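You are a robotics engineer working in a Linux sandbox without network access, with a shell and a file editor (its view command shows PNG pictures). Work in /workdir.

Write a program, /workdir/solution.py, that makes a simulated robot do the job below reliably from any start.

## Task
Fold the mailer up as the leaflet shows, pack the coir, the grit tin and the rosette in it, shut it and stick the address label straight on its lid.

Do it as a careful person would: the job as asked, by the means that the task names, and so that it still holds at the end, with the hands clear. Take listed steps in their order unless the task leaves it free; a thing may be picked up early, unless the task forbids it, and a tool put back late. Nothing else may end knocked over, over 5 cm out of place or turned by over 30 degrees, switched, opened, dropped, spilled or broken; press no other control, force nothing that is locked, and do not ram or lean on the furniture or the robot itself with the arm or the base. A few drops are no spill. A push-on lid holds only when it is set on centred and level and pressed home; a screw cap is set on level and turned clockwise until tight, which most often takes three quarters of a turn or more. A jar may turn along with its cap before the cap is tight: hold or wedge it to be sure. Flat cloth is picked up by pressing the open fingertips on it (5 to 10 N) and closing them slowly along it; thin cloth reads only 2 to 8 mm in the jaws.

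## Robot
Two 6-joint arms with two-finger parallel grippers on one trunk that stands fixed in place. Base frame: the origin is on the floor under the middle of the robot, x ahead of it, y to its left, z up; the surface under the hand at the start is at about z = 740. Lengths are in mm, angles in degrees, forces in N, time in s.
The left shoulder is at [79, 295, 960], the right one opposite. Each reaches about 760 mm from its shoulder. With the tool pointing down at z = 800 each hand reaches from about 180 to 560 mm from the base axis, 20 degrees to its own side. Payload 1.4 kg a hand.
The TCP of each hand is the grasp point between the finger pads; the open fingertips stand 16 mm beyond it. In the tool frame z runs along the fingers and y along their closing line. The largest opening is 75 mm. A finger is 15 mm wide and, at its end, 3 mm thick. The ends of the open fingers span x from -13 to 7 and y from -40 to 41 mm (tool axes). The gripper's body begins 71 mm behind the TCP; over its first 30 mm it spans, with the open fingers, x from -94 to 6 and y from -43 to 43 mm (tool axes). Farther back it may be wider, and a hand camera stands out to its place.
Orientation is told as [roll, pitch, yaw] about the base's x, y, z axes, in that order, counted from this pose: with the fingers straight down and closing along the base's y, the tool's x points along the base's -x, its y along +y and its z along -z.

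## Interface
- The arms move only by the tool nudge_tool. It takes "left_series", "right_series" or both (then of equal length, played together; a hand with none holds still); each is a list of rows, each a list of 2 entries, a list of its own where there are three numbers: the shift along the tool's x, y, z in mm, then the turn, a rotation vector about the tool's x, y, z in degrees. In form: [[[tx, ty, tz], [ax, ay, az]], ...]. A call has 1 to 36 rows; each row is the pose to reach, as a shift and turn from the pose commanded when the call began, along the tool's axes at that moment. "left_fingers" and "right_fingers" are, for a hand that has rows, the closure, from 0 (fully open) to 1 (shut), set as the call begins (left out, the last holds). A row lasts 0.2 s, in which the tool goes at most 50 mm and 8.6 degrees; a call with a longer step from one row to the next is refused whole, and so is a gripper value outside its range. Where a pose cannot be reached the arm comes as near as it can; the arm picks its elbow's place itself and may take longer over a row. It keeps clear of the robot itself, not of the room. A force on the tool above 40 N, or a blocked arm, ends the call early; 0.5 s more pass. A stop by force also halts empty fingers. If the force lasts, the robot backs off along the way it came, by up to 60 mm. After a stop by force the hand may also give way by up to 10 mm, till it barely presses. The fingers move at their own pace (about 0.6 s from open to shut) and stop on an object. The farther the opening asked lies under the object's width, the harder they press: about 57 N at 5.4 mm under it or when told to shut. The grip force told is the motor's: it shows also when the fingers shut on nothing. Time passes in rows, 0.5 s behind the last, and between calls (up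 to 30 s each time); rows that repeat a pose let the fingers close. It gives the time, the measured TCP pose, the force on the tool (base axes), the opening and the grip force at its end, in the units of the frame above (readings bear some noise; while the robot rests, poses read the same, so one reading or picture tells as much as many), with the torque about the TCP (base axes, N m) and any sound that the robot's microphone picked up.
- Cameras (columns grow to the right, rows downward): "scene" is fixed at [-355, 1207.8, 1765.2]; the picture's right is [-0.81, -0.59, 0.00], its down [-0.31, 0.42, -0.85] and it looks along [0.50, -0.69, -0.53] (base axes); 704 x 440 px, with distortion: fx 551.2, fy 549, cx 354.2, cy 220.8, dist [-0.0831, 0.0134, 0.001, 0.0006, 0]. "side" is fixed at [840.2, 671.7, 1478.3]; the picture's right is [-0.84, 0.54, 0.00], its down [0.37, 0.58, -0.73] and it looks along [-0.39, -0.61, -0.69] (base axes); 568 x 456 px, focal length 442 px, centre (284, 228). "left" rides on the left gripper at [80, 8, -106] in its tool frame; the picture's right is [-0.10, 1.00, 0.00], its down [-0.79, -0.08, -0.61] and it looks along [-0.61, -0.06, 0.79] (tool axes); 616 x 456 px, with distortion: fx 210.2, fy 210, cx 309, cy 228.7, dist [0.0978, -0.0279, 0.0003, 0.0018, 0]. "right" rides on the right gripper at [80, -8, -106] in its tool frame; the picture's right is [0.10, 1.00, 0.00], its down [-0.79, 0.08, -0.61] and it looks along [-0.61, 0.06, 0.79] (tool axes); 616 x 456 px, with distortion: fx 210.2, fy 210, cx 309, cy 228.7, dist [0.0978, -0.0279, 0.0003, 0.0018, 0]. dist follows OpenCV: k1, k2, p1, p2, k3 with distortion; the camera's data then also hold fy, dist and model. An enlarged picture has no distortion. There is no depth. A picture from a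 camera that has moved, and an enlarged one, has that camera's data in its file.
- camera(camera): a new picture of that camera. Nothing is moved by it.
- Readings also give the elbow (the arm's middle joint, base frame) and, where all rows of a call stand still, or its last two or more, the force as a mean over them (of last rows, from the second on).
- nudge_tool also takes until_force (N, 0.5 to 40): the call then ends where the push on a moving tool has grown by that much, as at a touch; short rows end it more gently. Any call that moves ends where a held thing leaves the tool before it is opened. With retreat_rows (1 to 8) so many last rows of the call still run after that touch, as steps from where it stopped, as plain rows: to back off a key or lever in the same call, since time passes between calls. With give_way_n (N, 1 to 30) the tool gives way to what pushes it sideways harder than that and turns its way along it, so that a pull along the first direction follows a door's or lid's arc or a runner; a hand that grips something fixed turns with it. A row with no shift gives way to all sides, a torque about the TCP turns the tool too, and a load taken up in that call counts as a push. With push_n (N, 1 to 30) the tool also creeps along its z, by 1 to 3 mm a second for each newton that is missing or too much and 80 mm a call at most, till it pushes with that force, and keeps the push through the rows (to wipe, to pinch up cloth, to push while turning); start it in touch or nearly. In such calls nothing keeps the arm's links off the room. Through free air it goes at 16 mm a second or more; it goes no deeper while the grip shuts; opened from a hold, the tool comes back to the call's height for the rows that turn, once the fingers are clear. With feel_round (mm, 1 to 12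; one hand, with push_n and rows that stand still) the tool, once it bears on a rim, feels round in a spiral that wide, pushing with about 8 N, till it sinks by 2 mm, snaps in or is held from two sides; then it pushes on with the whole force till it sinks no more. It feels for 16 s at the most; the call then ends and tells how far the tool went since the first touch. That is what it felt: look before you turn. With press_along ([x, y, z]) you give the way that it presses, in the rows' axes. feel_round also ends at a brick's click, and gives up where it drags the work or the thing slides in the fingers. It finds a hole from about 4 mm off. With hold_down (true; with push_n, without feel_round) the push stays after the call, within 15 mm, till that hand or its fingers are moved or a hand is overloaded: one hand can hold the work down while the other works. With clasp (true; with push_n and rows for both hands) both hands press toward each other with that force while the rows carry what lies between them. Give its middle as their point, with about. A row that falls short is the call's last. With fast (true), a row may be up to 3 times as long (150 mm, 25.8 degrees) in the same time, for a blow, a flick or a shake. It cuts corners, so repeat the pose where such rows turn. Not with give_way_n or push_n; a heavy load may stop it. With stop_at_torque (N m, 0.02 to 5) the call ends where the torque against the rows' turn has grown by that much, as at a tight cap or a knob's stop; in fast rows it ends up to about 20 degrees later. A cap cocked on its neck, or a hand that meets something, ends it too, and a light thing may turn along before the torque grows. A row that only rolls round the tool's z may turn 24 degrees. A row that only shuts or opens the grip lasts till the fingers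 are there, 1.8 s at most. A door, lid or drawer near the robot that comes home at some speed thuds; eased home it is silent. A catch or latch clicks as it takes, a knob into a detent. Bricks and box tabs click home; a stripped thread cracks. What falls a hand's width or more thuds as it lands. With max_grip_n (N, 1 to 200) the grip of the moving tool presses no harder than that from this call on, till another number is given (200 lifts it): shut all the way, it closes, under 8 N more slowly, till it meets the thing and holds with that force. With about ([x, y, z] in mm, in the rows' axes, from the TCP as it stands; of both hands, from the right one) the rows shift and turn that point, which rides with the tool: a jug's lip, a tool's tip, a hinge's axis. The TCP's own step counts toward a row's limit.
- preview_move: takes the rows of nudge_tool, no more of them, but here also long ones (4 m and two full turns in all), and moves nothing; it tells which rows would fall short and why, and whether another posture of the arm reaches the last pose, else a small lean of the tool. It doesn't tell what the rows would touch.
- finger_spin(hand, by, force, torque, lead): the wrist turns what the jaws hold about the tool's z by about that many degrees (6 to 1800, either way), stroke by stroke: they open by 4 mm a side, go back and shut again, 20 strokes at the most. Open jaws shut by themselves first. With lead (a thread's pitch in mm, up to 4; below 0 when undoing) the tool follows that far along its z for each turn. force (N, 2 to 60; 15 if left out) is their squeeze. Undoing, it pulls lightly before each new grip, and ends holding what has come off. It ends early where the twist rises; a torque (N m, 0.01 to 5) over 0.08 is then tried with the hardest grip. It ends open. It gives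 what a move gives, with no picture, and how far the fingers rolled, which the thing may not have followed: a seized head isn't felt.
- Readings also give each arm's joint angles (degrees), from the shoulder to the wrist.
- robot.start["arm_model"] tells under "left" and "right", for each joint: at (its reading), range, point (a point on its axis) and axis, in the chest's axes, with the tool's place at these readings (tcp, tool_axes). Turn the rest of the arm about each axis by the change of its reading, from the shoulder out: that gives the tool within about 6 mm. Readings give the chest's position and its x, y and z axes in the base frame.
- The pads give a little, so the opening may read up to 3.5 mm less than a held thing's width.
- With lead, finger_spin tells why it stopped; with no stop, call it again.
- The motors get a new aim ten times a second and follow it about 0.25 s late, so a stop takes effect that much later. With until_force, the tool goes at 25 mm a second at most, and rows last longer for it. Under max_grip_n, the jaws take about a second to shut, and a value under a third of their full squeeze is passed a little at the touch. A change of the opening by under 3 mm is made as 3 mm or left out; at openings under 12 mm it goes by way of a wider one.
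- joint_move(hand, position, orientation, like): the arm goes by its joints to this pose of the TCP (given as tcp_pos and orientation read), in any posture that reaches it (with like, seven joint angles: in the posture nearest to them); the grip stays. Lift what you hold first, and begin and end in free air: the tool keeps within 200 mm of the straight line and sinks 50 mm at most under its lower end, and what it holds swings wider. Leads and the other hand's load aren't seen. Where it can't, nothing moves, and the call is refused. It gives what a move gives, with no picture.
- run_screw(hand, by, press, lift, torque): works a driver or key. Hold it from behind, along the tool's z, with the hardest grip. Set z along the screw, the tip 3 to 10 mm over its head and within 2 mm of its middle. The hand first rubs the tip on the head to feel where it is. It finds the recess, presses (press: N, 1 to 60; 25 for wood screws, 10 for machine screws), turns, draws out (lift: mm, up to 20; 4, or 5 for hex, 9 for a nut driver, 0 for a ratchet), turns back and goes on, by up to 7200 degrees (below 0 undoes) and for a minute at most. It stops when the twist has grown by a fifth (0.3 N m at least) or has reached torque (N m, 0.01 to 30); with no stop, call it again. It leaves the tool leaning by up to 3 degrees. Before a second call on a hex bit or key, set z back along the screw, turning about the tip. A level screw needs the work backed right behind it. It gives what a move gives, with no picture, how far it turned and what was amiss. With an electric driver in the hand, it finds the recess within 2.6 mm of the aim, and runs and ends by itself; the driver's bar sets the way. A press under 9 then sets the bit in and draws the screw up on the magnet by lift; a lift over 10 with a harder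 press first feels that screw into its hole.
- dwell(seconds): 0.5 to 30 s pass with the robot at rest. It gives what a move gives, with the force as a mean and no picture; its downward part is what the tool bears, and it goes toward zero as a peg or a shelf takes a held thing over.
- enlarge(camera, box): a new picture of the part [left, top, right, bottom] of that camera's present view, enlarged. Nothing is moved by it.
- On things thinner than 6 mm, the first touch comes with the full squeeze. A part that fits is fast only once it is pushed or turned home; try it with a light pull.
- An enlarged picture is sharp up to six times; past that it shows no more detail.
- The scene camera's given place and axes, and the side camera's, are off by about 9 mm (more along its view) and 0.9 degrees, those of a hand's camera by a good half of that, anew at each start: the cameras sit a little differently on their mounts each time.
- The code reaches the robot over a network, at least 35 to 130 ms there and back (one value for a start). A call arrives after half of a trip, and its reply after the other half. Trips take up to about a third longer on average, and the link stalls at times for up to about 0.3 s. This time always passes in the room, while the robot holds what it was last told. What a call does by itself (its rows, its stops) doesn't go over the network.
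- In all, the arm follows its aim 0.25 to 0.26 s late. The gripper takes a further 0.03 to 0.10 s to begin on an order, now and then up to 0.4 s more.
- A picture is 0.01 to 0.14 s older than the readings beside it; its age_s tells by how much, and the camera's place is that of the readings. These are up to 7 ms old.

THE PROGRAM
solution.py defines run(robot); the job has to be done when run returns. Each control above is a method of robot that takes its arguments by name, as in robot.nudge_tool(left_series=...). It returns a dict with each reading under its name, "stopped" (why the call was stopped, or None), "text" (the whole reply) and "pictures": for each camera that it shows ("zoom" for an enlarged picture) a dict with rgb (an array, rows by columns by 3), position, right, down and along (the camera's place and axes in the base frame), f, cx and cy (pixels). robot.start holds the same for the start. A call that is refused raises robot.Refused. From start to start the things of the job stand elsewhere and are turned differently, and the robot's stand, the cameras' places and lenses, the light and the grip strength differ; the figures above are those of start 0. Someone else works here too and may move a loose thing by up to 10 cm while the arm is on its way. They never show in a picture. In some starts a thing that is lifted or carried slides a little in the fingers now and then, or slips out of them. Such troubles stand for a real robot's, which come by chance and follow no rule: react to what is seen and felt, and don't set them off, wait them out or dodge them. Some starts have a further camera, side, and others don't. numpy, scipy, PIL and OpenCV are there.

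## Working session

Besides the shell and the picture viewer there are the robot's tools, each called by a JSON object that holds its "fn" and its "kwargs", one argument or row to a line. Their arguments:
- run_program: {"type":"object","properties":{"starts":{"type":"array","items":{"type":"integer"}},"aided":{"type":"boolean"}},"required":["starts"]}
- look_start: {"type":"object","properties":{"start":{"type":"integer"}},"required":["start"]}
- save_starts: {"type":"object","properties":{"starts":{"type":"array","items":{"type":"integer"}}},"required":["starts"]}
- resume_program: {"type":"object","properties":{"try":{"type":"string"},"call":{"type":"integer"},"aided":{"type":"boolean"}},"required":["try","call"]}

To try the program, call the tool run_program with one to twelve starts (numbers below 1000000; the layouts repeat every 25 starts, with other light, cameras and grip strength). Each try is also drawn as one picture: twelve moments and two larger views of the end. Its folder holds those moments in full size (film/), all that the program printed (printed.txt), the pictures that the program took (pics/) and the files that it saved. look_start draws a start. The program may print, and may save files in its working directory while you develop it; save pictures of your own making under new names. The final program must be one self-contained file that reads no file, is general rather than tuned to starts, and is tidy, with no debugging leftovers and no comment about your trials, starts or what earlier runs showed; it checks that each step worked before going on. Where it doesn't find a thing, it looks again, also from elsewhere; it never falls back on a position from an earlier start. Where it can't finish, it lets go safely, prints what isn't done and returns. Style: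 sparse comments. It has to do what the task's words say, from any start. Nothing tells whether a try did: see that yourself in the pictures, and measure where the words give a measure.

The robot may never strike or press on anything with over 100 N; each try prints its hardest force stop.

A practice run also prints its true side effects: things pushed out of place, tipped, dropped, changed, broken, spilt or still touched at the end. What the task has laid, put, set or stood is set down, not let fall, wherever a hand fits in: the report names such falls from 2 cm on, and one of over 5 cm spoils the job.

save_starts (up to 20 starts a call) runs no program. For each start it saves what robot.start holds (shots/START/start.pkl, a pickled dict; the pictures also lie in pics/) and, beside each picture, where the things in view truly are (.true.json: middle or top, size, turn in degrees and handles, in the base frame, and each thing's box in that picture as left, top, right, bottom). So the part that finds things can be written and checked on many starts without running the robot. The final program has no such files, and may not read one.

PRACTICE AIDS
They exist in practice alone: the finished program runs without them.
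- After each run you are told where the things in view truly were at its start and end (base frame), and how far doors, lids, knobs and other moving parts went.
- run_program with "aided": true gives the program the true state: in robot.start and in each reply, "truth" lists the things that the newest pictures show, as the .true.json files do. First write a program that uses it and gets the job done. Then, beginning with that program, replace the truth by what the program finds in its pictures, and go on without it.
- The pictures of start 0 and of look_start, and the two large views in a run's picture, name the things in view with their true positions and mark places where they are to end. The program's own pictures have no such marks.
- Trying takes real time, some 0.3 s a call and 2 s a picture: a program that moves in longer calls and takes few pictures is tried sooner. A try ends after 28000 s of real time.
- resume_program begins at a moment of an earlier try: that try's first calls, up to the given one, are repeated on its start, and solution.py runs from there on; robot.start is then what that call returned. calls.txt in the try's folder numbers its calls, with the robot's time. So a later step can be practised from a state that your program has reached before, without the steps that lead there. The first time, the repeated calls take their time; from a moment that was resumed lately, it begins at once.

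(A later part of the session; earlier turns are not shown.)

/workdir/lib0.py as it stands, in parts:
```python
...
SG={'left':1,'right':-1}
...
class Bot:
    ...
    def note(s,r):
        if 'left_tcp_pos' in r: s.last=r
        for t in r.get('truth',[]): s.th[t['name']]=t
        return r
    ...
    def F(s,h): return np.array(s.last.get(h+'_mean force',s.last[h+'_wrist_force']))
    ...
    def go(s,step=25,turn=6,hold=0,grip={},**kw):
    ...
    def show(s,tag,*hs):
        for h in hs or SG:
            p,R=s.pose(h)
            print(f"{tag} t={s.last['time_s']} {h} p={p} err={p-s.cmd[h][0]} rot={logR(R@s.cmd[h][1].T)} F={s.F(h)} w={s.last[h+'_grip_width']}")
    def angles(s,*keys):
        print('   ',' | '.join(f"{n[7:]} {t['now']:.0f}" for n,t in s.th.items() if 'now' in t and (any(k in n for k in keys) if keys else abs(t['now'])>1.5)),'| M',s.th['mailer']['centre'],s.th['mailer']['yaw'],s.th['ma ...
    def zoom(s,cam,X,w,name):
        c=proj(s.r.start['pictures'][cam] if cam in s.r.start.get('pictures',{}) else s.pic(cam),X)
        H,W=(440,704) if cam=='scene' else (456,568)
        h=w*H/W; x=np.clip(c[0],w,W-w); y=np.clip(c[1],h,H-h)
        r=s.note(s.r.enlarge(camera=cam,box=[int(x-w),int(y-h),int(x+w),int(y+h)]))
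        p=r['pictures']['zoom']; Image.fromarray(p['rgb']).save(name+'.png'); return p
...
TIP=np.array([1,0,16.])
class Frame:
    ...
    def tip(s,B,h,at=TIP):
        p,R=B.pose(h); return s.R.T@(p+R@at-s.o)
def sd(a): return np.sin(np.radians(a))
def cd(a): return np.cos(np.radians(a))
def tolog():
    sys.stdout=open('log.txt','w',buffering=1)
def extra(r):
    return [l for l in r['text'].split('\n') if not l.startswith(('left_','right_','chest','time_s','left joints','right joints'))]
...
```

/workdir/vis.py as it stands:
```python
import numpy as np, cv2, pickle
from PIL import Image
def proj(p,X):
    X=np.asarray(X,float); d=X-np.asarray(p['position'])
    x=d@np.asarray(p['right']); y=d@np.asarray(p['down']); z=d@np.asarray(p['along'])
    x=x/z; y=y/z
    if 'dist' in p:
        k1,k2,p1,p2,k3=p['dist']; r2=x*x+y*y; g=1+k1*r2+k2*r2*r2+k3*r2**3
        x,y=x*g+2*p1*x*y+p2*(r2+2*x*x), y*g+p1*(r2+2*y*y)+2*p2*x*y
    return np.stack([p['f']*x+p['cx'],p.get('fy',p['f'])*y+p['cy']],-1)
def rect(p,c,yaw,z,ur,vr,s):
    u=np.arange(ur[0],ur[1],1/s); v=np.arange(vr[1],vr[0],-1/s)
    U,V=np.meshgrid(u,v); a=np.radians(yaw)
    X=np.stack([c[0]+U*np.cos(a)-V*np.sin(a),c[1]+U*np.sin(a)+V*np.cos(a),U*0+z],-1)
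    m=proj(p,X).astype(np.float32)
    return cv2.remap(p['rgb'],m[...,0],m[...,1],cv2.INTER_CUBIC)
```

{"fn": "run_program", "kwargs": {
  "starts": [15],
  "aided": true
}}

```text
start 15: the program ran to its end; ended at 22 s after 12 calls; force stops 0; side effects: parcel is still touched; picture: runs/017_start15/film.png
truly, at the start (base frame, mm): mailer middle [368.0, 19.0, 741.0], turned -91.0 degrees; coir middle [482.0, 425.0, 760.0], turned -83.0 degrees; mailer inside top [372.0, 19.0, 743.0], turned -91.0 degrees; grit tin middle [398.0, 415.0, 760.0], turned -83.0 degrees; rosette middle [315.0, 407.0, 766.0], turned -83.0 degrees; address label middle [375.0, -320.0, 815.0], turned -100.0 degrees; mailer right front ear middle [269.0, -109.0, 741.0], turned to -0.0 degrees (shut 90.0, open 0.0); mailer front wall middle [269.0, 20.0, 741.0], turned to 0.0 degrees (shut 90.0, open 0.0); mailer right outer wall middle [366.0, -119.0, 741.0], turned to 0.0 degrees (shut 90.0, open 0.0); mailer right wall top middle [365.0, -157.0, 741.0], turned to 0.0 degrees (shut 90.0, open 0.0); mailer right inner wall middle [365.0, -194.0, 741.0], turned to 0.0 degrees (shut 90.0, open 0.0); mailer left front ear middle [272.0, 149.0, 741.0], turned to -0.0 degrees (shut 90.0, open 0.0); mailer right back ear middle [463.0, -111.0, 741.0], turned to 0.0 degrees (shut 90.0, open 0.0); mailer back wall middle [466.0, 18.0, 741.0], turned to -0.0 degrees (shut 90.0, open 0.0); mailer left outer wall middle [369.0, 157.0, 741.0], turned to 0.0 degrees (shut 90.0, open 0.0); goods board middle [398.0, 415.0, 744.0], turned -83.0 degrees
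truly, at the end (base frame, mm): mailer middle [374.0, 29.0, 741.0], turned -91.0 degrees; coir middle [482.0, 425.0, 760.0], turned -83.0 degrees; mailer inside top [378.0, 29.0, 743.0], turned -91.0 degrees; grit tin middle [398.0, 415.0, 760.0], turned -83.0 degrees; rosette middle [315.0, 407.0, 766.0], turned -83.0 degrees; address label middle [375.0, -320.0, 815.0], turned -100.0 degrees; mailer back wall middle [473.0, 26.0, 741.0], turned to 0.0 degrees (shut 90.0, open 0.0); mailer front wall middle [276.0, 31.0, 742.0], turned to 0.1 degrees (shut 90.0, open 0.0); mailer left front ear middle [280.0, 160.0, 742.0], turned to -0.0 degrees (shut 90.0, open 0.0); mailer right back ear middle [468.0, -103.0, 742.0], turned to 0.0 degrees (shut 90.0, open 0.0); mailer lid middle [570.0, 24.0, 742.0], turned to 0.1 degrees (shut 90.0, open 0.0); mailer right outer wall middle [371.0, -109.0, 742.0], turned to 0.3 degrees (shut 90.0, open 0.0); mailer left back ear middle [475.0, 155.0, 742.0], turned to 0.0 degrees (shut 90.0, open 0.0); mailer left outer wall middle [378.0, 167.0, 742.0], turned to 0.2 degrees (shut 90.0, open 0.0); mailer right front ear middle [274.0, -98.0, 742.0], turned to -0.0 degrees (shut 90.0, open 0.0); mailer right wall top middle [370.0, -147.0, 742.0], turned to -0.0 degrees (shut 90.0, open 0.0)
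truly, parts that move: mailer right front ear turns from 90 (shut) to 0 (open) degrees: -0 at the start, -0 to -0 on the way, -0 at the end; mailer front wall turns from 90 (shut) to 0 (open) degrees: 0 at the start, 0 to 5.5 on the way, 0.1 at the end; mailer right outer wall turns from 90 (shut) to 0 (open) degrees: 0 at the start, 0 to 0.3 on the way, 0.3 at the end; mailer right wall top turns from 90 (shut) to 0 (open) degrees: 0 at the start, 0 to 0 on the way, -0 at the end; mailer right inner wall turns from 90 (shut) to 0 (open) degrees: 0 at the start, 0 to 0 on the way, 0 at the end; mailer left front ear turns from 90 (shut) to 0 (open) degrees: -0 at the start, -0 to -0 on the way, -0 at the end; mailer right back ear turns from 90 (shut) to 0 (open) degrees: 0 at the start, 0 to 0 on the way, 0 at the end; mailer back wall turns from 90 (shut) to 0 (open) degrees: -0 at the start, -0 to 1.8 on the way, 0 at the end
```

```bash
cd /workdir; cat $(ls -d runs/* | tail -1)/log.txt | cut -c1-900
```

```text
hold t=7.5 right p=[419.9  22.  758.8] err=[-4.1  3.  13.6] rot=[2.2 2.2 0.2] F=[-1.6 -7.5 16.2] w=0.0
[-145.7   42.9   -0.1] [-0.8  1.5  8.2]
[-122.9   44.    -0.1] [-11.8   2.5   5. ]
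3 [-121.4   45.1    0.7] [-7.6  0.4 -3.6] 0.0
6 [-120.9   45.7    2.9] [-5.3  0.3 -5.2] 1.5
9 [-120.4   46.3    6. ] [-6.1  0.3 -5.5] 3.8
12 [-120.3   46.5    8.2] [-4.  -0.1 -6.7] 4.5
18 [-120.4   46.8   13.8] [ 0.1 -1.7 -5.1] 5.5
26 [-107.8   41.7   24.5] [ 2.1 -3.9 -2.3] 0.1
35 [-107.4   38.4   33.8] [ 2.3 -1.3 -3.9] 0.1
free 0.1
     | M [374.0, 29.0, 741.0] -91.0 0
```

```bash
cd /workdir; cat > solution.py <<'E'
import sys; sys.path.insert(0,'/workdir')
from lib0 import *
def run(robot):
    tolog()
    B=Bot(robot); M=Frame(B)
    hz=(0,.5,-1); hx=(-1,-.3,0)
    th=12; lz=(0,-sd(th),-cd(th)); lx=(-1,0,0); at=np.array([1,37.5,16.])
    P=lambda b,z: M((-92,b,z),lz,lx,at)
    B.go(right=M((-90,-20,40),hz,hx),left=P(176,100),grip={'left':0,'right':1},hold=2)
    B.go(right=M((-90,-20,-8),hz,hx),left=P(176,10),hold=3); B.show('hold','right'); B.angles()
    B.go(left=P(176,-2),hold=2); z0=M.tip(B,'left',at)[2]; print(M.tip(B,'left',at),B.F('left'))
    B.go(left=[P(174,z0+.5),P(130,z0)],step=6,hold=2); print(M.tip(B,'left',at),B.F('left'))
    fw=lambda: B.th['mailer left front ear']['now']
    for a,z in [(130,3),(130,6),(130,9),(130,12),(132,18),(132,26),(130,35)]:
        B.go(left=P(a,z0+z),hold=1,step=3); print(z,M.tip(B,'left',at),B.F('left'),fw())
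    B.go(left=P(180,30),hold=2); print('free',fw()); B.angles()
    if fw()<5: return
    lz=(0,-.5,-1)
    Q=lambda b,z: M((-95,b,z),lz,lx)
    B.go(left=[Q(180,6)],grip={'left':1},hold=2)
    for way in [[(150,6),(140,25)],[(125,40)],[(125,40),(100,45)],[(100,45),(80,45)],[(100,45),(60,35)],[(100,45),(60,35),(52,20)],[(100,45),(60,35),(50,10)]]:
        B.go(left=[Q(*w) for w in way],step=12,hold=2); print(M.tip(B,'left'),B.F('left'),fw(),end=' ')
        B.go(left=[Q(*w) for w in way[::-1]]+[Q(145,30),Q(170,20)],step=15,hold=1); print('free',fw(),end=' ')
        B.note(robot.dwell(seconds=5)); print('later',fw())
    B.zoom('scene',M((0,0,10))[0],150,'a1'); B.angles()
E
```

```text
(no output)
```

{"fn": "run_program", "kwargs": {
  "starts": [15],
  "aided": true
}}

```text
start 15: the program ran to its end; ended at 21 s after 12 calls; force stops 1, the hardest at 40 N; side effects: parcel front is still touched; picture: runs/018_start15/film.png
truly, at the start (base frame, mm): mailer middle [368.0, 19.0, 741.0], turned -91.0 degrees; coir middle [482.0, 425.0, 760.0], turned -83.0 degrees; mailer inside top [372.0, 19.0, 743.0], turned -91.0 degrees; grit tin middle [398.0, 415.0, 760.0], turned -83.0 degrees; rosette middle [315.0, 407.0, 766.0], turned -83.0 degrees; address label middle [375.0, -320.0, 815.0], turned -100.0 degrees; mailer right front ear middle [269.0, -109.0, 741.0], turned to -0.0 degrees (shut 90.0, open 0.0); mailer front wall middle [269.0, 20.0, 741.0], turned to 0.0 degrees (shut 90.0, open 0.0); mailer right outer wall middle [366.0, -119.0, 741.0], turned to 0.0 degrees (shut 90.0, open 0.0); mailer right wall top middle [365.0, -157.0, 741.0], turned to 0.0 degrees (shut 90.0, open 0.0); mailer right inner wall middle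 [365.0, -194.0, 741.0], turned to 0.0 degrees (shut 90.0, open 0.0); mailer left front ear middle [272.0, 149.0, 741.0], turned to -0.0 degrees (shut 90.0, open 0.0); mailer right back ear middle [463.0, -111.0, 741.0], turned to 0.0 degrees (shut 90.0, open 0.0); mailer back wall middle [466.0, 18.0, 741.0], turned to -0.0 degrees (shut 90.0, open 0.0); mailer left outer wall middle [369.0, 157.0, 741.0], turned to 0.0 degrees (shut 90.0, open 0.0); goods board middle [398.0, 415.0, 744.0], turned -83.0 degrees
truly, at the end (base frame, mm): mailer middle [367.0, 22.0, 742.0], turned -91.0 degrees; coir middle [482.0, 425.0, 760.0], turned -83.0 degrees; mailer inside top [371.0, 22.0, 743.0], turned -91.0 degrees; grit tin middle [398.0, 415.0, 760.0], turned -83.0 degrees; rosette middle [315.0, 407.0, 766.0], turned -83.0 degrees; address label middle [375.0, -320.0, 815.0], turned -100.0 degrees; mailer front wall middle [269.0, 24.0, 741.0], turned to 0.0 degrees (shut 90.0, open 0.0); mailer left front ear middle [272.0, 153.0, 741.0], turned to 0.0 degrees (shut 90.0, open 0.0); mailer right front ear middle [267.0, -105.0, 742.0], turned to 0.1 degrees (shut 90.0, open 0.0); mailer left outer wall middle [369.0, 160.0, 742.0], turned to 0.0 degrees (shut 90.0, open 0.0); mailer left wall top middle [370.0, 198.0, 742.0], turned to -0.0 degrees (shut 90.0, open 0.0); mailer left inner wall middle [370.0, 235.0, 742.0], turned to -0.0 degrees (shut 90.0, open 0.0); mailer right outer wall middle [364.0, -116.0, 742.0], turned to 0.2 degrees (shut 90.0, open 0.0); mailer right wall top middle [364.0, -154.0, 742.0], turned to -0.0 degrees (shut 90.0, open 0.0); mailer back wall middle [465.0, 21.0, 742.0], turned to -0.0 degrees (shut 90.0, open 0.0); mailer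 right inner wall middle [363.0, -191.0, 742.0], turned to -0.0 degrees (shut 90.0, open 0.0)
truly, parts that move: mailer right front ear turns from 90 (shut) to 0 (open) degrees: -0 at the start, -0 to 0.1 on the way, 0.1 at the end; mailer front wall turns from 90 (shut) to 0 (open) degrees: 0 at the start, 0 to 0 on the way, 0 at the end; mailer right outer wall turns from 90 (shut) to 0 (open) degrees: 0 at the start, 0 to 0.2 on the way, 0.2 at the end; mailer right wall top turns from 90 (shut) to 0 (open) degrees: 0 at the start, 0 to 0 on the way, -0 at the end; mailer right inner wall turns from 90 (shut) to 0 (open) degrees: 0 at the start, 0 to 0 on the way, -0 at the end; mailer left front ear turns from 90 (shut) to 0 (open) degrees: -0 at the start, -0 to -0 on the way, 0 at the end; mailer right back ear turns from 90 (shut) to 0 (open) degrees: 0 at the start, 0 to 0 on the way, 0 at the end; mailer back wall turns from 90 (shut) to 0 (open) degrees: -0 at the start, -0 to -0 on the way, -0 at the end
```

```bash
cd /workdir; cat $(ls -d runs/* | tail -1)/log.txt | cut -c1-900
```

```text
  STOP stopped in row 6 (right hand): the force on the tool passed its limit at 40 N (the readings are from after the stop); the commanded pose is now the measured one
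hold t=6.6 right p=[272.8  -4.5 762.5] err=[0. 0. 0.] rot=[0. 0. 0.] F=[  2.8 -13.1  30.9] w=0.0
     | M [367.0, 22.0, 742.0] -91.0 0
[-95.6 179.3   0.9] [ 0.2 -0.1  1.7]
[-94.9 132.1   3.5] [-3.3  2.4  2. ]
3 [-93.9 131.9   4.4] [ 0.   0.  -4.2] -0.0
6 [-93.3 131.6   7.4] [ 0.1 -0.5 -3.3] -0.0
9 [-93.7 131.8  10.3] [-0.2  1.  -4.3] -0.0
12 [-93.6 131.7  12.6] [-0.5  0.2 -3.3] 0.0
18 [-93.9 133.1  18.8] [ 0.9 -0.7 -3.2] 0.0
26 [-94.4 133.4  27.6] [ 0.2 -0.5 -3.9] 0.0
35 [-93.3 131.9  36.4] [ 0.2  0.4 -3.8] 0.0
free 0.0
     | M [367.0, 22.0, 742.0] -91.0 0
```

```bash
cd /workdir; cat >> lib0.py <<'E'
def touch(B,h,force=6,depth=25,d=(0,0,-1)):
    p,R=B.cmd[h]; o=sys.stdout; sys.stdout=open(os.devnull,'w')
    r=B.go(**{h:(p+np.array(d)*depth,R)},step=3,until_force=force); sys.stdout=o
    if not r['stopped']: print('  no touch')
    return r
def shift(B,h,d,**k):
    p,R=B.cmd[h]; return B.go(**{h:(p+np.array(d),R)},**k)
def press(B,h,force=18):
    touch(B,h,8)
    for i in range(4):
        f=B.F(h)[2]
        if f>force-2: break
        shift(B,h,(0,0,-min(4,(force-f)/3)),hold=1)
E
python3 - <<'E'
s=open('/workdir/solution.py').read()
s=s.replace("B.go(right=M((-90,-20,-8),hz,hx),left=P(176,10),hold=3);","B.go(right=M((-90,-20,15),hz,hx),left=P(176,12),hold=1); press(B,'right');")
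s=s.replace("B.go(left=P(176,-2),hold=2);","print(extra(touch(B,'left')));")
open('/workdir/solution.py','w').write(s)
E
```

```text
(no output)
```

{"fn": "run_program", "kwargs": {
  "starts": [15],
  "aided": true
}}

```text
start 15: the program ran to its end; ended at 27 s after 16 calls; force stops 0; side effects: parcel front is still touched; picture: runs/019_start15/film.png
truly, at the start (base frame, mm): mailer middle [368.0, 19.0, 741.0], turned -91.0 degrees; coir middle [482.0, 425.0, 760.0], turned -83.0 degrees; mailer inside top [372.0, 19.0, 743.0], turned -91.0 degrees; grit tin middle [398.0, 415.0, 760.0], turned -83.0 degrees; rosette middle [315.0, 407.0, 766.0], turned -83.0 degrees; address label middle [375.0, -320.0, 815.0], turned -100.0 degrees; mailer right front ear middle [269.0, -109.0, 741.0], turned to -0.0 degrees (shut 90.0, open 0.0); mailer front wall middle [269.0, 20.0, 741.0], turned to 0.0 degrees (shut 90.0, open 0.0); mailer right outer wall middle [366.0, -119.0, 741.0], turned to 0.0 degrees (shut 90.0, open 0.0); mailer right wall top middle [365.0, -157.0, 741.0], turned to 0.0 degrees (shut 90.0, open 0.0); mailer right inner wall middle [365.0, -194.0, 741.0], turned to 0.0 degrees (shut 90.0, open 0.0); mailer left front ear middle [272.0, 149.0, 741.0], turned to -0.0 degrees (shut 90.0, open 0.0); mailer right back ear middle [463.0, -111.0, 741.0], turned to 0.0 degrees (shut 90.0, open 0.0); mailer back wall middle [466.0, 18.0, 741.0], turned to -0.0 degrees (shut 90.0, open 0.0); mailer left outer wall middle [369.0, 157.0, 741.0], turned to 0.0 degrees (shut 90.0, open 0.0); goods board middle [398.0, 415.0, 744.0], turned -83.0 degrees
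truly, at the end (base frame, mm): mailer middle [366.0, 8.0, 742.0], turned -90.0 degrees; coir middle [482.0, 425.0, 760.0], turned -83.0 degrees; mailer inside top [370.0, 8.0, 743.0], turned -90.0 degrees; grit tin middle [398.0, 415.0, 760.0], turned -83.0 degrees; rosette middle [315.0, 407.0, 766.0], turned -83.0 degrees; address label middle [375.0, -320.0, 815.0], turned -100.0 degrees; mailer front wall middle [267.0, 8.0, 741.0], turned to 0.0 degrees (shut 90.0, open 0.0); mailer left front ear middle [269.0, 137.0, 743.0], turned to 3.0 degrees (shut 90.0, open 0.0); mailer left wall top middle [366.0, 184.0, 742.0], turned to 0.0 degrees (shut 90.0, open 0.0); mailer right front ear middle [268.0, -121.0, 742.0], turned to 0.1 degrees (shut 90.0, open 0.0); mailer left outer wall middle [366.0, 146.0, 742.0], turned to 0.0 degrees (shut 90.0, open 0.0); mailer left inner wall middle [366.0, 221.0, 742.0], turned to 0.0 degrees (shut 90.0, open 0.0); mailer right outer wall middle [365.0, -130.0, 742.0], turned to 0.0 degrees (shut 90.0, open 0.0); mailer right wall top middle [365.0, -168.0, 742.0], turned to -0.0 degrees (shut 90.0, open 0.0); mailer back wall middle [464.0, 8.0, 742.0], turned to -0.0 degrees (shut 90.0, open 0.0); mailer left back ear middle [463.0, 136.0, 742.0], turned to 0.0 degrees (shut 90.0, open 0.0)
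truly, parts that move: mailer right front ear turns from 90 (shut) to 0 (open) degrees: -0 at the start, -0 to 0.1 on the way, 0.1 at the end; mailer front wall turns from 90 (shut) to 0 (open) degrees: 0 at the start, 0 to 0 on the way, 0 at the end; mailer right outer wall turns from 90 (shut) to 0 (open) degrees: 0 at the start, 0 to 0 on the way, 0 at the end; mailer right wall top turns from 90 (shut) to 0 (open) degrees: 0 at the start, 0 to 0 on the way, -0 at the end; mailer right inner wall turns from 90 (shut) to 0 (open) degrees: 0 at the start, 0 to 0 on the way, 0 at the end; mailer left front ear turns from 90 (shut) to 0 (open) degrees: -0 at the start, -0 to 15 on the way, 3 at the end; mailer right back ear turns from 90 (shut) to 0 (open) degrees: 0 at the start, 0 to 0 on the way, 0 at the end; mailer back wall turns from 90 (shut) to 0 (open) degrees: -0 at the start, -0 to -0 on the way, -0 at the end
```

```bash
cd /workdir; cat $(ls -d runs/* | tail -1)/log.txt | cut -c1-900
```

```text
hold t=11.5 right p=[276.1  -7.2 760.8] err=[-0.6 -0.4  5.5] rot=[ 0.3  0.3 -0.1] F=[ 1.9 -6.4 16.6] w=0.0
     | M [368.0, 19.0, 741.0] -91.0 0
["stopped in row 8 (left hand): the force on the tool changed by as much as was asked; the commanded pose now lies on the row's line, as far along as the tool got"]
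[-93.9 178.1   0.2] [ 4.2 -1.2  1.9]
[-95.6 154.2   0.9] [-3.8 10.   1.8]
3 [-95.7 152.2   1.8] [ 0.2  6.1 -3.2] 0.5
6 [-95.4 150.4   5.1] [-0.6  5.3 -3.7] 3.6
9 [-95.2 148.9   7.8] [-0.6  6.5 -4.5] 6.3
12 [-94.9 147.6  10.4] [ 0.2  5.1 -4.5] 9.0
18 [-94.6 146.8  16.5] [-2.4  3.3 -4.2] 15.0
26 [-91.7 135.1  25.3] [ 1.3  0.  -2.7] 3.0
35 [-88.3 131.7  33.3] [ 1.2  0.3 -4. ] 3.0
free 3.0
    left front ear 3 | M [366.0, 8.0, 742.0] -90.0 0
```

```bash
cd /workdir; python3 - <<'E'
s=open('/workdir/solution.py').read()
s=s.replace("P=lambda b,z: M((-92,b,z),lz,lx,at)","P=lambda b,z,th=12: M((-92,b,z),(0,-sd(th),-cd(th)),lx,at)")
s=s.replace("for a,z in [(130,3),(130,6),(130,9),(130,12),(132,18),(132,26),(130,35)]:\n        B.go(left=P(a,z0+z),hold=1,step=3)","for a,z,t in [(128,6,12),(126,12,20),(124,18,35),(122,26,45),(118,35,45),(105,42,45)]:\n        B.go(left=P(a,z0+z,t),hold=1,step=3,turn=3)")
s=s.replace("B.go(left=P(180,30),hold=2);","B.go(left=P(180,30,45),hold=2); M=Frame(B);")
open('/workdir/solution.py','w').write(s)
E
```

```text
(no output)
```

{"fn": "run_program", "kwargs": {
  "starts": [15],
  "aided": true
}}

```text
start 15: the program ran to its end; ended at 28 s after 15 calls; force stops 0; side effects: parcel front is still touched; picture: runs/020_start15/film.png
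truly, at the start (base frame, mm): mailer middle [368.0, 19.0, 741.0], turned -91.0 degrees; coir middle [482.0, 425.0, 760.0], turned -83.0 degrees; mailer inside top [372.0, 19.0, 743.0], turned -91.0 degrees; grit tin middle [398.0, 415.0, 760.0], turned -83.0 degrees; rosette middle [315.0, 407.0, 766.0], turned -83.0 degrees; address label middle [375.0, -320.0, 815.0], turned -100.0 degrees; mailer right front ear middle [269.0, -109.0, 741.0], turned to -0.0 degrees (shut 90.0, open 0.0); mailer front wall middle [269.0, 20.0, 741.0], turned to 0.0 degrees (shut 90.0, open 0.0); mailer right outer wall middle [366.0, -119.0, 741.0], turned to 0.0 degrees (shut 90.0, open 0.0); mailer right wall top middle [365.0, -157.0, 741.0], turned to 0.0 degrees (shut 90.0, open 0.0); mailer right inner wall middle [365.0, -194.0, 741.0], turned to 0.0 degrees (shut 90.0, open 0.0); mailer left front ear middle [272.0, 149.0, 741.0], turned to -0.0 degrees (shut 90.0, open 0.0); mailer right back ear middle [463.0, -111.0, 741.0], turned to 0.0 degrees (shut 90.0, open 0.0); mailer back wall middle [466.0, 18.0, 741.0], turned to -0.0 degrees (shut 90.0, open 0.0); mailer left outer wall middle [369.0, 157.0, 741.0], turned to 0.0 degrees (shut 90.0, open 0.0); goods board middle [398.0, 415.0, 744.0], turned -83.0 degrees
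truly, at the end (base frame, mm): mailer middle [365.0, 7.0, 742.0], turned -89.0 degrees; coir middle [482.0, 425.0, 760.0], turned -83.0 degrees; mailer inside top [369.0, 7.0, 743.0], turned -89.0 degrees; grit tin middle [398.0, 415.0, 760.0], turned -83.0 degrees; rosette middle [315.0, 407.0, 766.0], turned -83.0 degrees; address label middle [375.0, -320.0, 815.0], turned -100.0 degrees; mailer front wall middle [266.0, 7.0, 741.0], turned to 0.0 degrees (shut 90.0, open 0.0); mailer left front ear middle [266.0, 135.0, 741.0], turned to 0.0 degrees (shut 90.0, open 0.0); mailer right front ear middle [269.0, -122.0, 742.0], turned to 0.1 degrees (shut 90.0, open 0.0); mailer left wall top middle [363.0, 183.0, 742.0], turned to 0.0 degrees (shut 90.0, open 0.0); mailer left inner wall middle [363.0, 221.0, 742.0], turned to 0.0 degrees (shut 90.0, open 0.0); mailer left outer wall middle [364.0, 145.0, 742.0], turned to 0.0 degrees (shut 90.0, open 0.0); mailer right outer wall middle [366.0, -131.0, 742.0], turned to 0.0 degrees (shut 90.0, open 0.0); mailer right wall top middle [366.0, -168.0, 742.0], turned to -0.0 degrees (shut 90.0, open 0.0); mailer back wall middle [463.0, 8.0, 742.0], turned to -0.0 degrees (shut 90.0, open 0.0); mailer left back ear middle [461.0, 137.0, 742.0], turned to 0.0 degrees (shut 90.0, open 0.0)
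truly, parts that move: mailer right front ear turns from 90 (shut) to 0 (open) degrees: -0 at the start, -0 to 0.1 on the way, 0.1 at the end; mailer front wall turns from 90 (shut) to 0 (open) degrees: 0 at the start, 0 to 0 on the way, 0 at the end; mailer right outer wall turns from 90 (shut) to 0 (open) degrees: 0 at the start, 0 to 0 on the way, 0 at the end; mailer right wall top turns from 90 (shut) to 0 (open) degrees: 0 at the start, 0 to 0 on the way, -0 at the end; mailer right inner wall turns from 90 (shut) to 0 (open) degrees: 0 at the start, 0 to 0 on the way, 0 at the end; mailer left front ear turns from 90 (shut) to 0 (open) degrees: -0 at the start, -0 to 8.7 on the way, 0 at the end; mailer right back ear turns from 90 (shut) to 0 (open) degrees: 0 at the start, 0 to 0 on the way, 0 at the end; mailer back wall turns from 90 (shut) to 0 (open) degrees: -0 at the start, -0 to -0 on the way, -0 at the end
```

```bash
cd /workdir; cat $(ls -d runs/* | tail -1)/log.txt | cut -c1-900
```

```text
hold t=11.3 right p=[276.5  -6.9 761. ] err=[-0.6  0.1  5.5] rot=[-0.   0.5  0. ] F=[-1.3 -7.7 16.9] w=0.0
     | M [367.0, 20.0, 741.0] -91.0 0
["stopped in row 7 (left hand): the force on the tool changed by as much as was asked; the commanded pose now lies on the row's line, as far along as the tool got"]
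[-93.3 178.2   0.2] [ 3.4 -1.1  0.7]
[-94.8 154.6   0.7] [-3.6 10.1  2.6]
6 [-95.7 150.8   3.4] [ 0.6  6.5 -3.3] 2.1
12 [-96.6 147.1   9.6] [ 3.4  2.8 -1. ] 8.7
18 [-91.9 125.6  17. ] [ 3.8 -1.3 -3.5] 0.0
26 [-90.4 124.   25.4] [-0.4 -0.9  3.1] 0.0
35 [-88.2 119.4  33.2] [ 1.3  0.  -3.5] 0.0
42 [-93.  106.2  40.6] [ 0.5  0.8 -3.2] 0.0
free 0.0
     | M [365.0, 7.0, 742.0] -89.0 0
```

```bash
cd /workdir; cat > solution.py <<'E'
import sys; sys.path.insert(0,'/workdir')
from lib0 import *
def run(robot):
    tolog()
    B=Bot(robot); M=Frame(B); lx=(-1,0,0)
    at={h:np.array([1,37.5*s,16.]) for h,s in SG.items()}; z0={h:0 for h in SG}
    def P(way,th=12,closed=False): return {h:[M((-92,s*b,z+z0[h]),(0,-s*sd(th),-cd(th)),lx,TIP if closed else at[h]) for b,z in way] for h,s in SG.items()}
    B.go(**P([(176,100),(176,12)]),hold=1)
    for h in SG:
        touch(B,h); z0[h]=M.tip(B,h,at[h])[2]
    fw=lambda: [B.th['mailer %s front ear'%h]['now'] for h in SG]
    def st(t): print(t,[(M.tip(B,h,at[h]),B.F(h)) for h in SG],fw(),B.th['mailer']['centre'])
    B.go(**P([(174,.5),(132,0)]),step=6,hold=1); st('in')
    for b,z in [(132,6),(130,12),(128,20),(122,30),(115,42)]:
        B.go(**P([(b,z)]),step=4); st(z)
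    B.go(**P([(185,36)]),hold=2); print('free',fw()); B.angles()
    if min(fw())<5: return
    M=Frame(B)
    Q=lambda way: P(way,25,True)
    B.go(**Q([(180,15)]),grip={'left':1,'right':1},hold=2)
    for way in [[(150,15),(130,30)],[(125,40),(100,45)],[(100,45),(80,45)],[(100,45),(60,35)],[(100,45),(60,35),(52,20)],[(100,45),(60,35),(50,12)]]:
        B.go(**Q(way),step=12,hold=2); print(M.tip(B,'left'),B.F('left'),fw(),end=' ')
        B.go(**Q(way[::-1]+[(145,30),(170,20)]),step=15,hold=1); print('free',fw(),end=' ')
        B.note(robot.dwell(seconds=10)); print('later',fw())
    B.zoom('scene',M((0,0,10))[0],150,'a1'); B.angles()
E
```

```text
(no output)
```

{"fn": "run_program", "kwargs": {
  "starts": [15],
  "aided": true
}}

```text
start 15: the program ran to its end; ended at 120 s after 30 calls; force stops 0; side effects: none; picture: runs/021_start15/film.png
truly, at the start (base frame, mm): mailer middle [368.0, 19.0, 741.0], turned -91.0 degrees; coir middle [482.0, 425.0, 760.0], turned -83.0 degrees; mailer inside top [372.0, 19.0, 743.0], turned -91.0 degrees; grit tin middle [398.0, 415.0, 760.0], turned -83.0 degrees; rosette middle [315.0, 407.0, 766.0], turned -83.0 degrees; address label middle [375.0, -320.0, 815.0], turned -100.0 degrees; mailer right front ear middle [269.0, -109.0, 741.0], turned to -0.0 degrees (shut 90.0, open 0.0); mailer front wall middle [269.0, 20.0, 741.0], turned to 0.0 degrees (shut 90.0, open 0.0); mailer right outer wall middle [366.0, -119.0, 741.0], turned to 0.0 degrees (shut 90.0, open 0.0); mailer right wall top middle [365.0, -157.0, 741.0], turned to 0.0 degrees (shut 90.0, open 0.0); mailer right inner wall middle [365.0, -194.0, 741.0], turned to 0.0 degrees (shut 90.0, open 0.0); mailer left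 front ear middle [272.0, 149.0, 741.0], turned to -0.0 degrees (shut 90.0, open 0.0); mailer right back ear middle [463.0, -111.0, 741.0], turned to 0.0 degrees (shut 90.0, open 0.0); mailer back wall middle [466.0, 18.0, 741.0], turned to -0.0 degrees (shut 90.0, open 0.0); mailer left outer wall middle [369.0, 157.0, 741.0], turned to 0.0 degrees (shut 90.0, open 0.0); goods board middle [398.0, 415.0, 744.0], turned -83.0 degrees
truly, at the end (base frame, mm): mailer middle [363.0, 17.0, 742.0], turned -90.0 degrees; coir middle [482.0, 425.0, 760.0], turned -83.0 degrees; mailer inside top [367.0, 17.0, 743.0], turned -90.0 degrees; grit tin middle [398.0, 415.0, 760.0], turned -83.0 degrees; rosette middle [315.0, 407.0, 766.0], turned -83.0 degrees; address label middle [375.0, -320.0, 815.0], turned -100.0 degrees; mailer left front ear middle [267.0, 146.0, 747.0], turned to 11.9 degrees (shut 90.0, open 0.0); mailer right front ear middle [265.0, -110.0, 747.0], turned to 12.0 degrees (shut 90.0, open 0.0); mailer right wall top middle [362.0, -159.0, 742.0], turned to 0.0 degrees (shut 90.0, open 0.0); mailer right inner wall middle [362.0, -196.0, 742.0], turned to 0.0 degrees (shut 90.0, open 0.0); mailer left wall top middle [365.0, 193.0, 742.0], turned to -0.0 degrees (shut 90.0, open 0.0); mailer right outer wall middle [362.0, -121.0, 742.0], turned to 0.0 degrees (shut 90.0, open 0.0); mailer left outer wall middle [364.0, 155.0, 742.0], turned to 0.0 degrees (shut 90.0, open 0.0); mailer left inner wall middle [365.0, 230.0, 742.0], turned to -0.0 degrees (shut 90.0, open 0.0); mailer front wall middle [265.0, 18.0, 741.0], turned to 0.0 degrees (shut 90.0, open 0.0); mailer right back ear middle [459.0, -112.0, 742.0], turned to 0.0 degrees (shut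 90.0, open 0.0)
truly, parts that move: mailer right front ear turns from 90 (shut) to 0 (open) degrees: -0 at the start, -0 to 26.7 on the way, 12 at the end; mailer front wall turns from 90 (shut) to 0 (open) degrees: 0 at the start, 0 to 0 on the way, 0 at the end; mailer right outer wall turns from 90 (shut) to 0 (open) degrees: 0 at the start, 0 to 0 on the way, 0 at the end; mailer right wall top turns from 90 (shut) to 0 (open) degrees: 0 at the start, 0 to 0 on the way, 0 at the end; mailer right inner wall turns from 90 (shut) to 0 (open) degrees: 0 at the start, 0 to 0 on the way, 0 at the end; mailer left front ear turns from 90 (shut) to 0 (open) degrees: -0 at the start, -0 to 27.2 on the way, 11.9 at the end; mailer right back ear turns from 90 (shut) to 0 (open) degrees: 0 at the start, 0 to 0 on the way, 0 at the end; mailer back wall turns from 90 (shut) to 0 (open) degrees: -0 at the start, -0 to -0 on the way, -0 at the end
```

```bash
cd /workdir; cat $(ls -d runs/* | tail -1)/log.txt | sed 's/array//g' | cut -c1-300
```

```text
in [(([-96.7, 154. ,   0.8]), ([-3.1, 10.1,  1.1])), (([ -92.8, -154.5,    0.9]), ([ -3.3, -10.7,   4.4]))] [0.1, -0.0] [365.0, 14.0, 742.0]
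6 [(([-96.9, 153.8,   5. ]), ([-0.8,  5.9, -4.6])), (([ -93.8, -154.3,    4.4]), ([ 2.6, -6.2, -4.2]))] [3.6, 2.6] [364.0, 14.0, 741.0]
12 [(([-97.7, 153. ,  10.2]), ([ 0.3,  7.8, -3.8])), (([ -94.7, -154. ,   10.1]), ([ 1.9, -7.6, -3.4]))] [8.5, 8.1] [363.0, 14.0, 742.0]
20 [(([-98.2, 151.4,  18.2]), ([ 1.3,  6.7, -3.2])), (([ -95.7, -152.1,   18.6]), ([ 1. , -7.4, -3.9]))] [16.5, 16.5] [363.0, 14.0, 741.0]
30 [(([-98.1, 147.2,  28.7]), ([ 0.6,  9.1, -0.8])), (([ -95.7, -148. ,   28.5]), ([ 1.9, -8.2, -1.9]))] [27.2, 26.7] [363.0, 14.0, 741.0]
42 [(([-93.9, 120. ,  41.3]), ([ 1.5,  0. , -2.7])), (([ -92. , -118.9,   40.2]), ([ 1.6, -1.6, -2.9]))] [11.9, 12.0] [363.0, 17.0, 742.0]
free [11.9, 12.0]
    right front ear 12 | left front ear 12 | M [363.0, 17.0, 742.0] -90.0 0
[-91.7 129.2  29.7] [ 0.3  0.7 -3.5] [11.9, 12.0] free [11.9, 12.0] later [11.9, 12.0]
[-93.1  99.9  44.9] [-1.8  1.  -0.8] [11.9, 12.0] free [11.9, 12.0] later [11.9, 12.0]
[-94.9  80.2  45.5] [-3.7  1.8  2.3] [11.9, 12.0] free [11.9, 12.0] later [11.9, 12.0]
[-95.2  60.7  36.4] [-3.4  2.7  2. ] [11.9, 12.0] free [11.9, 12.0] later [11.9, 12.0]
[-94.8  52.8  20.9] [-1.8  1.8  2.5] [11.9, 12.0] free [11.9, 12.0] later [11.9, 12.0]
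[-94.5  50.3  12.7] [-2.7  2.   2. ] [11.9, 12.0] free [11.9, 12.0] later [11.9, 12.0]
    right front ear 12 | left front ear 12 | M [363.0, 17.0, 742.0] -90.0 0
```

```bash
cd /workdir; head -12 runs/021_start15/calls.txt | tr '\n' ';'; cat > solution.py <<'E'
import sys; sys.path.insert(0,'/workdir')
from lib0 import *
def run(robot):
    tolog()
    B=Bot(robot); M=Frame(B); lx=(-1,0,0)
    def P(way,th=12): return {h:[M((-92,s*b,z),(0,-s*sd(th),-cd(th)),lx,TIP) for b,z in way] for h,s in SG.items()}
    fw=lambda: [B.th['mailer %s front ear'%h]['now'] for h in SG]
    Q=lambda way: P(way,40)
    B.go(**Q([(175,20),(175,3)]),grip={'left':1,'right':1},hold=2)
    for way in [[(150,3),(135,25)],[(125,35),(100,45)],[(100,45),(80,45)],[(100,45),(60,35)],[(100,45),(60,35),(52,20)],[(100,45),(60,35),(50,12)]]:
        B.go(**Q(way),step=12,hold=2); print(M.tip(B,'left'),B.F('left'),fw(),end=' ')
        B.go(**Q(way[::-1]+[(145,30),(170,15)]),step=15,hold=1); print('free',fw(),end=' ')
        B.note(robot.dwell(seconds=10)); print('later',fw())
    B.zoom('scene',M((0,0,10))[0],150,'a1'); B.angles()
E
```

```text
1 5.4 s nudge_tool;2 7.5 s nudge_tool;3 9.5 s nudge_tool;4 12.2 s nudge_tool;5 13.3 s nudge_tool;6 14.3 s nudge_tool;7 15.5 s nudge_tool;8 16.7 s nudge_tool;9 18.1 s nudge_tool;10 19.8 s nudge_tool;11 21.4 s nudge_tool;12 23.6 s nudge_tool;
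```

{"fn": "resume_program", "kwargs": {
  "try": "021_start15",
  "call": 10,
  "aided": true
}}

```text
start 15: the program ran to its end; ended at 121 s after 21 calls; force stops 0; side effects: parcel right front ear is still touched; picture: runs/022_start15/film.png
truly, at the start (base frame, mm): mailer middle [368.0, 19.0, 741.0], turned -91.0 degrees; coir middle [482.0, 425.0, 760.0], turned -83.0 degrees; mailer inside top [372.0, 19.0, 743.0], turned -91.0 degrees; grit tin middle [398.0, 415.0, 760.0], turned -83.0 degrees; rosette middle [315.0, 407.0, 766.0], turned -83.0 degrees; address label middle [375.0, -320.0, 815.0], turned -100.0 degrees; mailer right front ear middle [269.0, -109.0, 741.0], turned to -0.0 degrees (shut 90.0, open 0.0); mailer front wall middle [269.0, 20.0, 741.0], turned to 0.0 degrees (shut 90.0, open 0.0); mailer right outer wall middle [366.0, -119.0, 741.0], turned to 0.0 degrees (shut 90.0, open 0.0); mailer right wall top middle [365.0, -157.0, 741.0], turned to 0.0 degrees (shut 90.0, open 0.0); mailer right inner wall middle [365.0, -194.0, 741.0], turned to 0.0 degrees (shut 90.0, open 0.0); mailer left front ear middle [272.0, 149.0, 741.0], turned to -0.0 degrees (shut 90.0, open 0.0); mailer right back ear middle [463.0, -111.0, 741.0], turned to 0.0 degrees (shut 90.0, open 0.0); mailer back wall middle [466.0, 18.0, 741.0], turned to -0.0 degrees (shut 90.0, open 0.0); mailer left outer wall middle [369.0, 157.0, 741.0], turned to 0.0 degrees (shut 90.0, open 0.0); goods board middle [398.0, 415.0, 744.0], turned -83.0 degrees
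truly, at the end (base frame, mm): mailer middle [370.0, 6.0, 741.0], turned -88.0 degrees; coir middle [482.0, 425.0, 760.0], turned -83.0 degrees; mailer inside top [374.0, 6.0, 743.0], turned -88.0 degrees; grit tin middle [398.0, 415.0, 760.0], turned -83.0 degrees; rosette middle [315.0, 407.0, 766.0], turned -83.0 degrees; address label middle [375.0, -320.0, 815.0], turned -100.0 degrees; mailer right front ear middle [277.0, -126.0, 747.0], turned to 10.5 degrees (shut 90.0, open 0.0); mailer left front ear middle [269.0, 129.0, 752.0], turned to 21.9 degrees (shut 90.0, open 0.0); mailer left wall top middle [365.0, 181.0, 741.0], turned to 0.0 degrees (shut 90.0, open 0.0); mailer left inner wall middle [364.0, 219.0, 742.0], turned to 0.0 degrees (shut 90.0, open 0.0); mailer right wall top middle [376.0, -170.0, 741.0], turned to 0.0 degrees (shut 90.0, open 0.0); mailer right outer wall middle [375.0, -132.0, 741.0], turned to -0.0 degrees (shut 90.0, open 0.0); mailer left outer wall middle [366.0, 143.0, 741.0], turned to -0.0 degrees (shut 90.0, open 0.0); mailer right inner wall middle [377.0, -208.0, 742.0], turned to 0.0 degrees (shut 90.0, open 0.0); mailer front wall middle [272.0, 3.0, 742.0], turned to 0.0 degrees (shut 90.0, open 0.0); mailer right back ear middle [471.0, -120.0, 742.0], turned to 0.0 degrees (shut 90.0, open 0.0)
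truly, parts that move: mailer right front ear turns from 90 (shut) to 0 (open) degrees: -0 at the start, -0 to 27.8 on the way, 10.5 at the end; mailer front wall turns from 90 (shut) to 0 (open) degrees: 0 at the start, 0 to 0 on the way, 0 at the end; mailer right outer wall turns from 90 (shut) to 0 (open) degrees: 0 at the start, 0 to 0 on the way, -0 at the end; mailer right wall top turns from 90 (shut) to 0 (open) degrees: 0 at the start, 0 to 0 on the way, 0 at the end; mailer right inner wall turns from 90 (shut) to 0 (open) degrees: 0 at the start, 0 to 0 on the way, 0 at the end; mailer left front ear turns from 90 (shut) to 0 (open) degrees: -0 at the start, -0 to 49.4 on the way, 21.9 at the end; mailer right back ear turns from 90 (shut) to 0 (open) degrees: 0 at the start, 0 to 0 on the way, 0 at the end; mailer back wall turns from 90 (shut) to 0 (open) degrees: -0 at the start, -0 to -0 on the way, -0 at the end
```

```bash
cd /workdir; cat $(ls -d runs/* | tail -1)/log.txt | sed 's/array//g' | cut -c1-300
```

```text
[-91.6 137.3  21.9] [ 3.   5.  -2.2] [49.4, 27.8] free [22.0, 14.0] later [22.0, 14.0]
[-93.8  97.4  46.2] [ 3.6  0.5 -3. ] [21.9, 13.9] free [21.9, 11.4] later [21.9, 11.3]
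[-93.3  76.9  46.9] [-2.9  1.2  2.1] [21.9, 11.2] free [21.9, 11.2] later [21.9, 11.2]
[-95.   57.9  37.8] [-3.5  1.5  2.8] [21.9, 11.2] free [21.9, 11.2] later [21.9, 11.2]
[-94.5  50.1  22.4] [-1.6  1.8  3.1] [21.9, 11.2] free [21.9, 10.6] later [21.9, 10.5]
[-94.   47.4  14.6] [-2.2  1.3  3. ] [21.9, 10.5] free [21.9, 10.5] later [21.9, 10.5]
    right front ear 10 | left front ear 22 | M [370.0, 6.0, 741.0] -88.0 0
```

```bash
cd /workdir; cat > solution.py <<'E'
import sys; sys.path.insert(0,'/workdir')
from lib0 import *
def run(robot):
    tolog()
    B=Bot(robot); M=Frame(B); lx=(-1,0,0)
    def P(way,th=12): return {h:[M((-92,s*b,z),(0,-s*sd(th),-cd(th)),lx,TIP) for b,z in way] for h,s in SG.items()}
    fw=lambda: [B.th['mailer %s front ear'%h]['now'] for h in SG]
    Q=lambda way: P(way,40)
    B.go(**Q([(175,20),(175,3)]),grip={'left':1,'right':1},hold=2)
    arc=[(150,3),(135,14),(120,25),(100,35),(80,38),(60,30),(52,18),(50,11)]
    for n in range(2,len(arc)+1):
        way=arc[:n]
        B.go(**Q(way),step=12,hold=2); print(M.tip(B,'left'),B.F('left'),fw(),end=' ')
        B.go(**Q(way[::-1]+[(170,3)]),step=15,hold=1); print('free',fw(),end=' ')
        B.note(robot.dwell(seconds=3)); print('later',fw())
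    B.zoom('scene',M((0,0,10))[0],150,'a1'); B.angles()
E
```

```text
(no output)
```

{"fn": "resume_program", "kwargs": {
  "try": "021_start15",
  "call": 10,
  "aided": true
}}

```text
start 15: the program ran to its end; ended at 78 s after 24 calls; force stops 8, the hardest at 55 N; side effects: parcel right front ear is still touched; parcel left front ear is still touched; picture: runs/023_start15/film.png
truly, at the start (base frame, mm): mailer middle [368.0, 19.0, 741.0], turned -91.0 degrees; coir middle [482.0, 425.0, 760.0], turned -83.0 degrees; mailer inside top [372.0, 19.0, 743.0], turned -91.0 degrees; grit tin middle [398.0, 415.0, 760.0], turned -83.0 degrees; rosette middle [315.0, 407.0, 766.0], turned -83.0 degrees; address label middle [375.0, -320.0, 815.0], turned -100.0 degrees; mailer right front ear middle [269.0, -109.0, 741.0], turned to -0.0 degrees (shut 90.0, open 0.0); mailer front wall middle [269.0, 20.0, 741.0], turned to 0.0 degrees (shut 90.0, open 0.0); mailer right outer wall middle [366.0, -119.0, 741.0], turned to 0.0 degrees (shut 90.0, open 0.0); mailer right wall top middle [365.0, -157.0, 741.0], turned to 0.0 degrees (shut 90.0, open 0.0); mailer right inner wall middle [365.0, -194.0, 741.0], turned to 0.0 degrees (shut 90.0, open 0.0); mailer left front ear middle [272.0, 149.0, 741.0], turned to -0.0 degrees (shut 90.0, open 0.0); mailer right back ear middle [463.0, -111.0, 741.0], turned to 0.0 degrees (shut 90.0, open 0.0); mailer back wall middle [466.0, 18.0, 741.0], turned to -0.0 degrees (shut 90.0, open 0.0); mailer left outer wall middle [369.0, 157.0, 741.0], turned to 0.0 degrees (shut 90.0, open 0.0); goods board middle [398.0, 415.0, 744.0], turned -83.0 degrees
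truly, at the end (base frame, mm): mailer middle [362.0, 12.0, 742.0], turned -92.0 degrees; coir middle [482.0, 425.0, 760.0], turned -83.0 degrees; mailer inside top [366.0, 12.0, 743.0], turned -92.0 degrees; grit tin middle [398.0, 415.0, 760.0], turned -83.0 degrees; rosette middle [315.0, 407.0, 766.0], turned -83.0 degrees; address label middle [375.0, -320.0, 815.0], turned -100.0 degrees; mailer left front ear middle [268.0, 143.0, 747.0], turned to 11.8 degrees (shut 90.0, open 0.0); mailer right front ear middle [261.0, -113.0, 746.0], turned to 8.9 degrees (shut 90.0, open 0.0); mailer right wall top middle [357.0, -163.0, 742.0], turned to -0.0 degrees (shut 90.0, open 0.0); mailer right outer wall middle [358.0, -126.0, 742.0], turned to 0.0 degrees (shut 90.0, open 0.0); mailer left wall top middle [366.0, 188.0, 742.0], turned to -0.0 degrees (shut 90.0, open 0.0); mailer right inner wall middle [356.0, -201.0, 742.0], turned to -0.0 degrees (shut 90.0, open 0.0); mailer left outer wall middle [365.0, 150.0, 742.0], turned to 0.0 degrees (shut 90.0, open 0.0); mailer left inner wall middle [367.0, 225.0, 742.0], turned to 0.0 degrees (shut 90.0, open 0.0); mailer front wall middle [263.0, 15.0, 741.0], turned to 0.0 degrees (shut 90.0, open 0.0); mailer right back ear middle [455.0, -119.0, 742.0], turned to 0.2 degrees (shut 90.0, open 0.0)
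truly, parts that move: mailer right front ear turns from 90 (shut) to 0 (open) degrees: -0 at the start, -0 to 12 on the way, 8.9 at the end; mailer front wall turns from 90 (shut) to 0 (open) degrees: 0 at the start, 0 to 0 on the way, 0 at the end; mailer right outer wall turns from 90 (shut) to 0 (open) degrees: 0 at the start, 0 to 0.3 on the way, 0 at the end; mailer right wall top turns from 90 (shut) to 0 (open) degrees: 0 at the start, 0 to 0 on the way, -0 at the end; mailer right inner wall turns from 90 (shut) to 0 (open) degrees: 0 at the start, 0 to 0 on the way, -0 at the end; mailer left front ear turns from 90 (shut) to 0 (open) degrees: -0 at the start, -0 to 14.4 on the way, 11.8 at the end; mailer right back ear turns from 90 (shut) to 0 (open) degrees: 0 at the start, 0 to 0.2 on the way, 0.2 at the end; mailer back wall turns from 90 (shut) to 0 (open) degrees: -0 at the start, -0 to -0 on the way, -0 at the end
```

```bash
cd /workdir; cat $(ls -d runs/* | tail -1)/log.txt | sed 's/array//g' | cut -c1-300
```

```text
[-95.  154.    0.4] [ 1.9 17.6  0.8] [11.4, 9.2] free [11.6, 9.6] later [11.6, 9.6]
[-95.5 153.5   3.9] [ 2.2 23.4  0.6] [14.4, 6.5] free [11.7, 9.6] later [11.7, 9.6]
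[-96.  152.2   3.8] [ 2.9 30.4  2.1] [13.4, 7.0] free [10.8, 9.6] later [10.8, 9.6]
  STOP stopped in row 11 (right hand): the force on the tool passed its limit at 46 N (the readings are from after the stop); the commanded pose is now the measured one
[-97.5 156.2   0. ] [-1.3  3.4  2.9] [11.4, 7.6]   STOP stopped in row 8 (right hand): the force on the tool passed its limit at 44 N (the readings are from after the stop); the commanded pose is now the measured one
free [12.3, 7.7] later [12.3, 7.7]
  STOP stopped in row 13 (right hand): the force on the tool passed its limit at 49 N (the readings are from after the stop); the commanded pose is now the measured one
[-94.7 157.1   0.5] [-1.3  2.5  2.2] [13.4, 9.1]   STOP stopped in row 5 (right hand): the force on the tool passed its limit at 51 N (the readings are from after the stop); the commanded pose is now the measured one
free [12.1, 8.4] later [12.1, 8.5]
  STOP stopped in row 6 (right hand): the force on the tool passed its limit at 40 N (the readings are from after the stop); the commanded pose is now the measured one
[-95.4 152.9   0.5] [-3.7 -0.1  3. ] [12.5, 9.5]   STOP stopped in row 3 (right hand): the force on the tool passed its limit at 47 N (the readings are from after the stop); the commanded pose is now the measured one
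free [11.8, 8.6] later [12.0, 9.0]
  STOP stopped in row 11 (right hand): the force on the tool passed its limit at 48 N (the readings are from after the stop); the commanded pose is now the measured one
[-96.1 151.    1. ] [ 1.8 13.4  0.3] [12.5, 8.3]   STOP stopped in row 3 (right hand): the force on the tool passed its limit at 55 N (the readings are from after the stop); the commanded pose is now the measured one
free [11.7, 8.6] later [11.8, 8.9]
    right front ear 9 | left front ear 12 | M [362.0, 12.0, 742.0] -92.0 0
```

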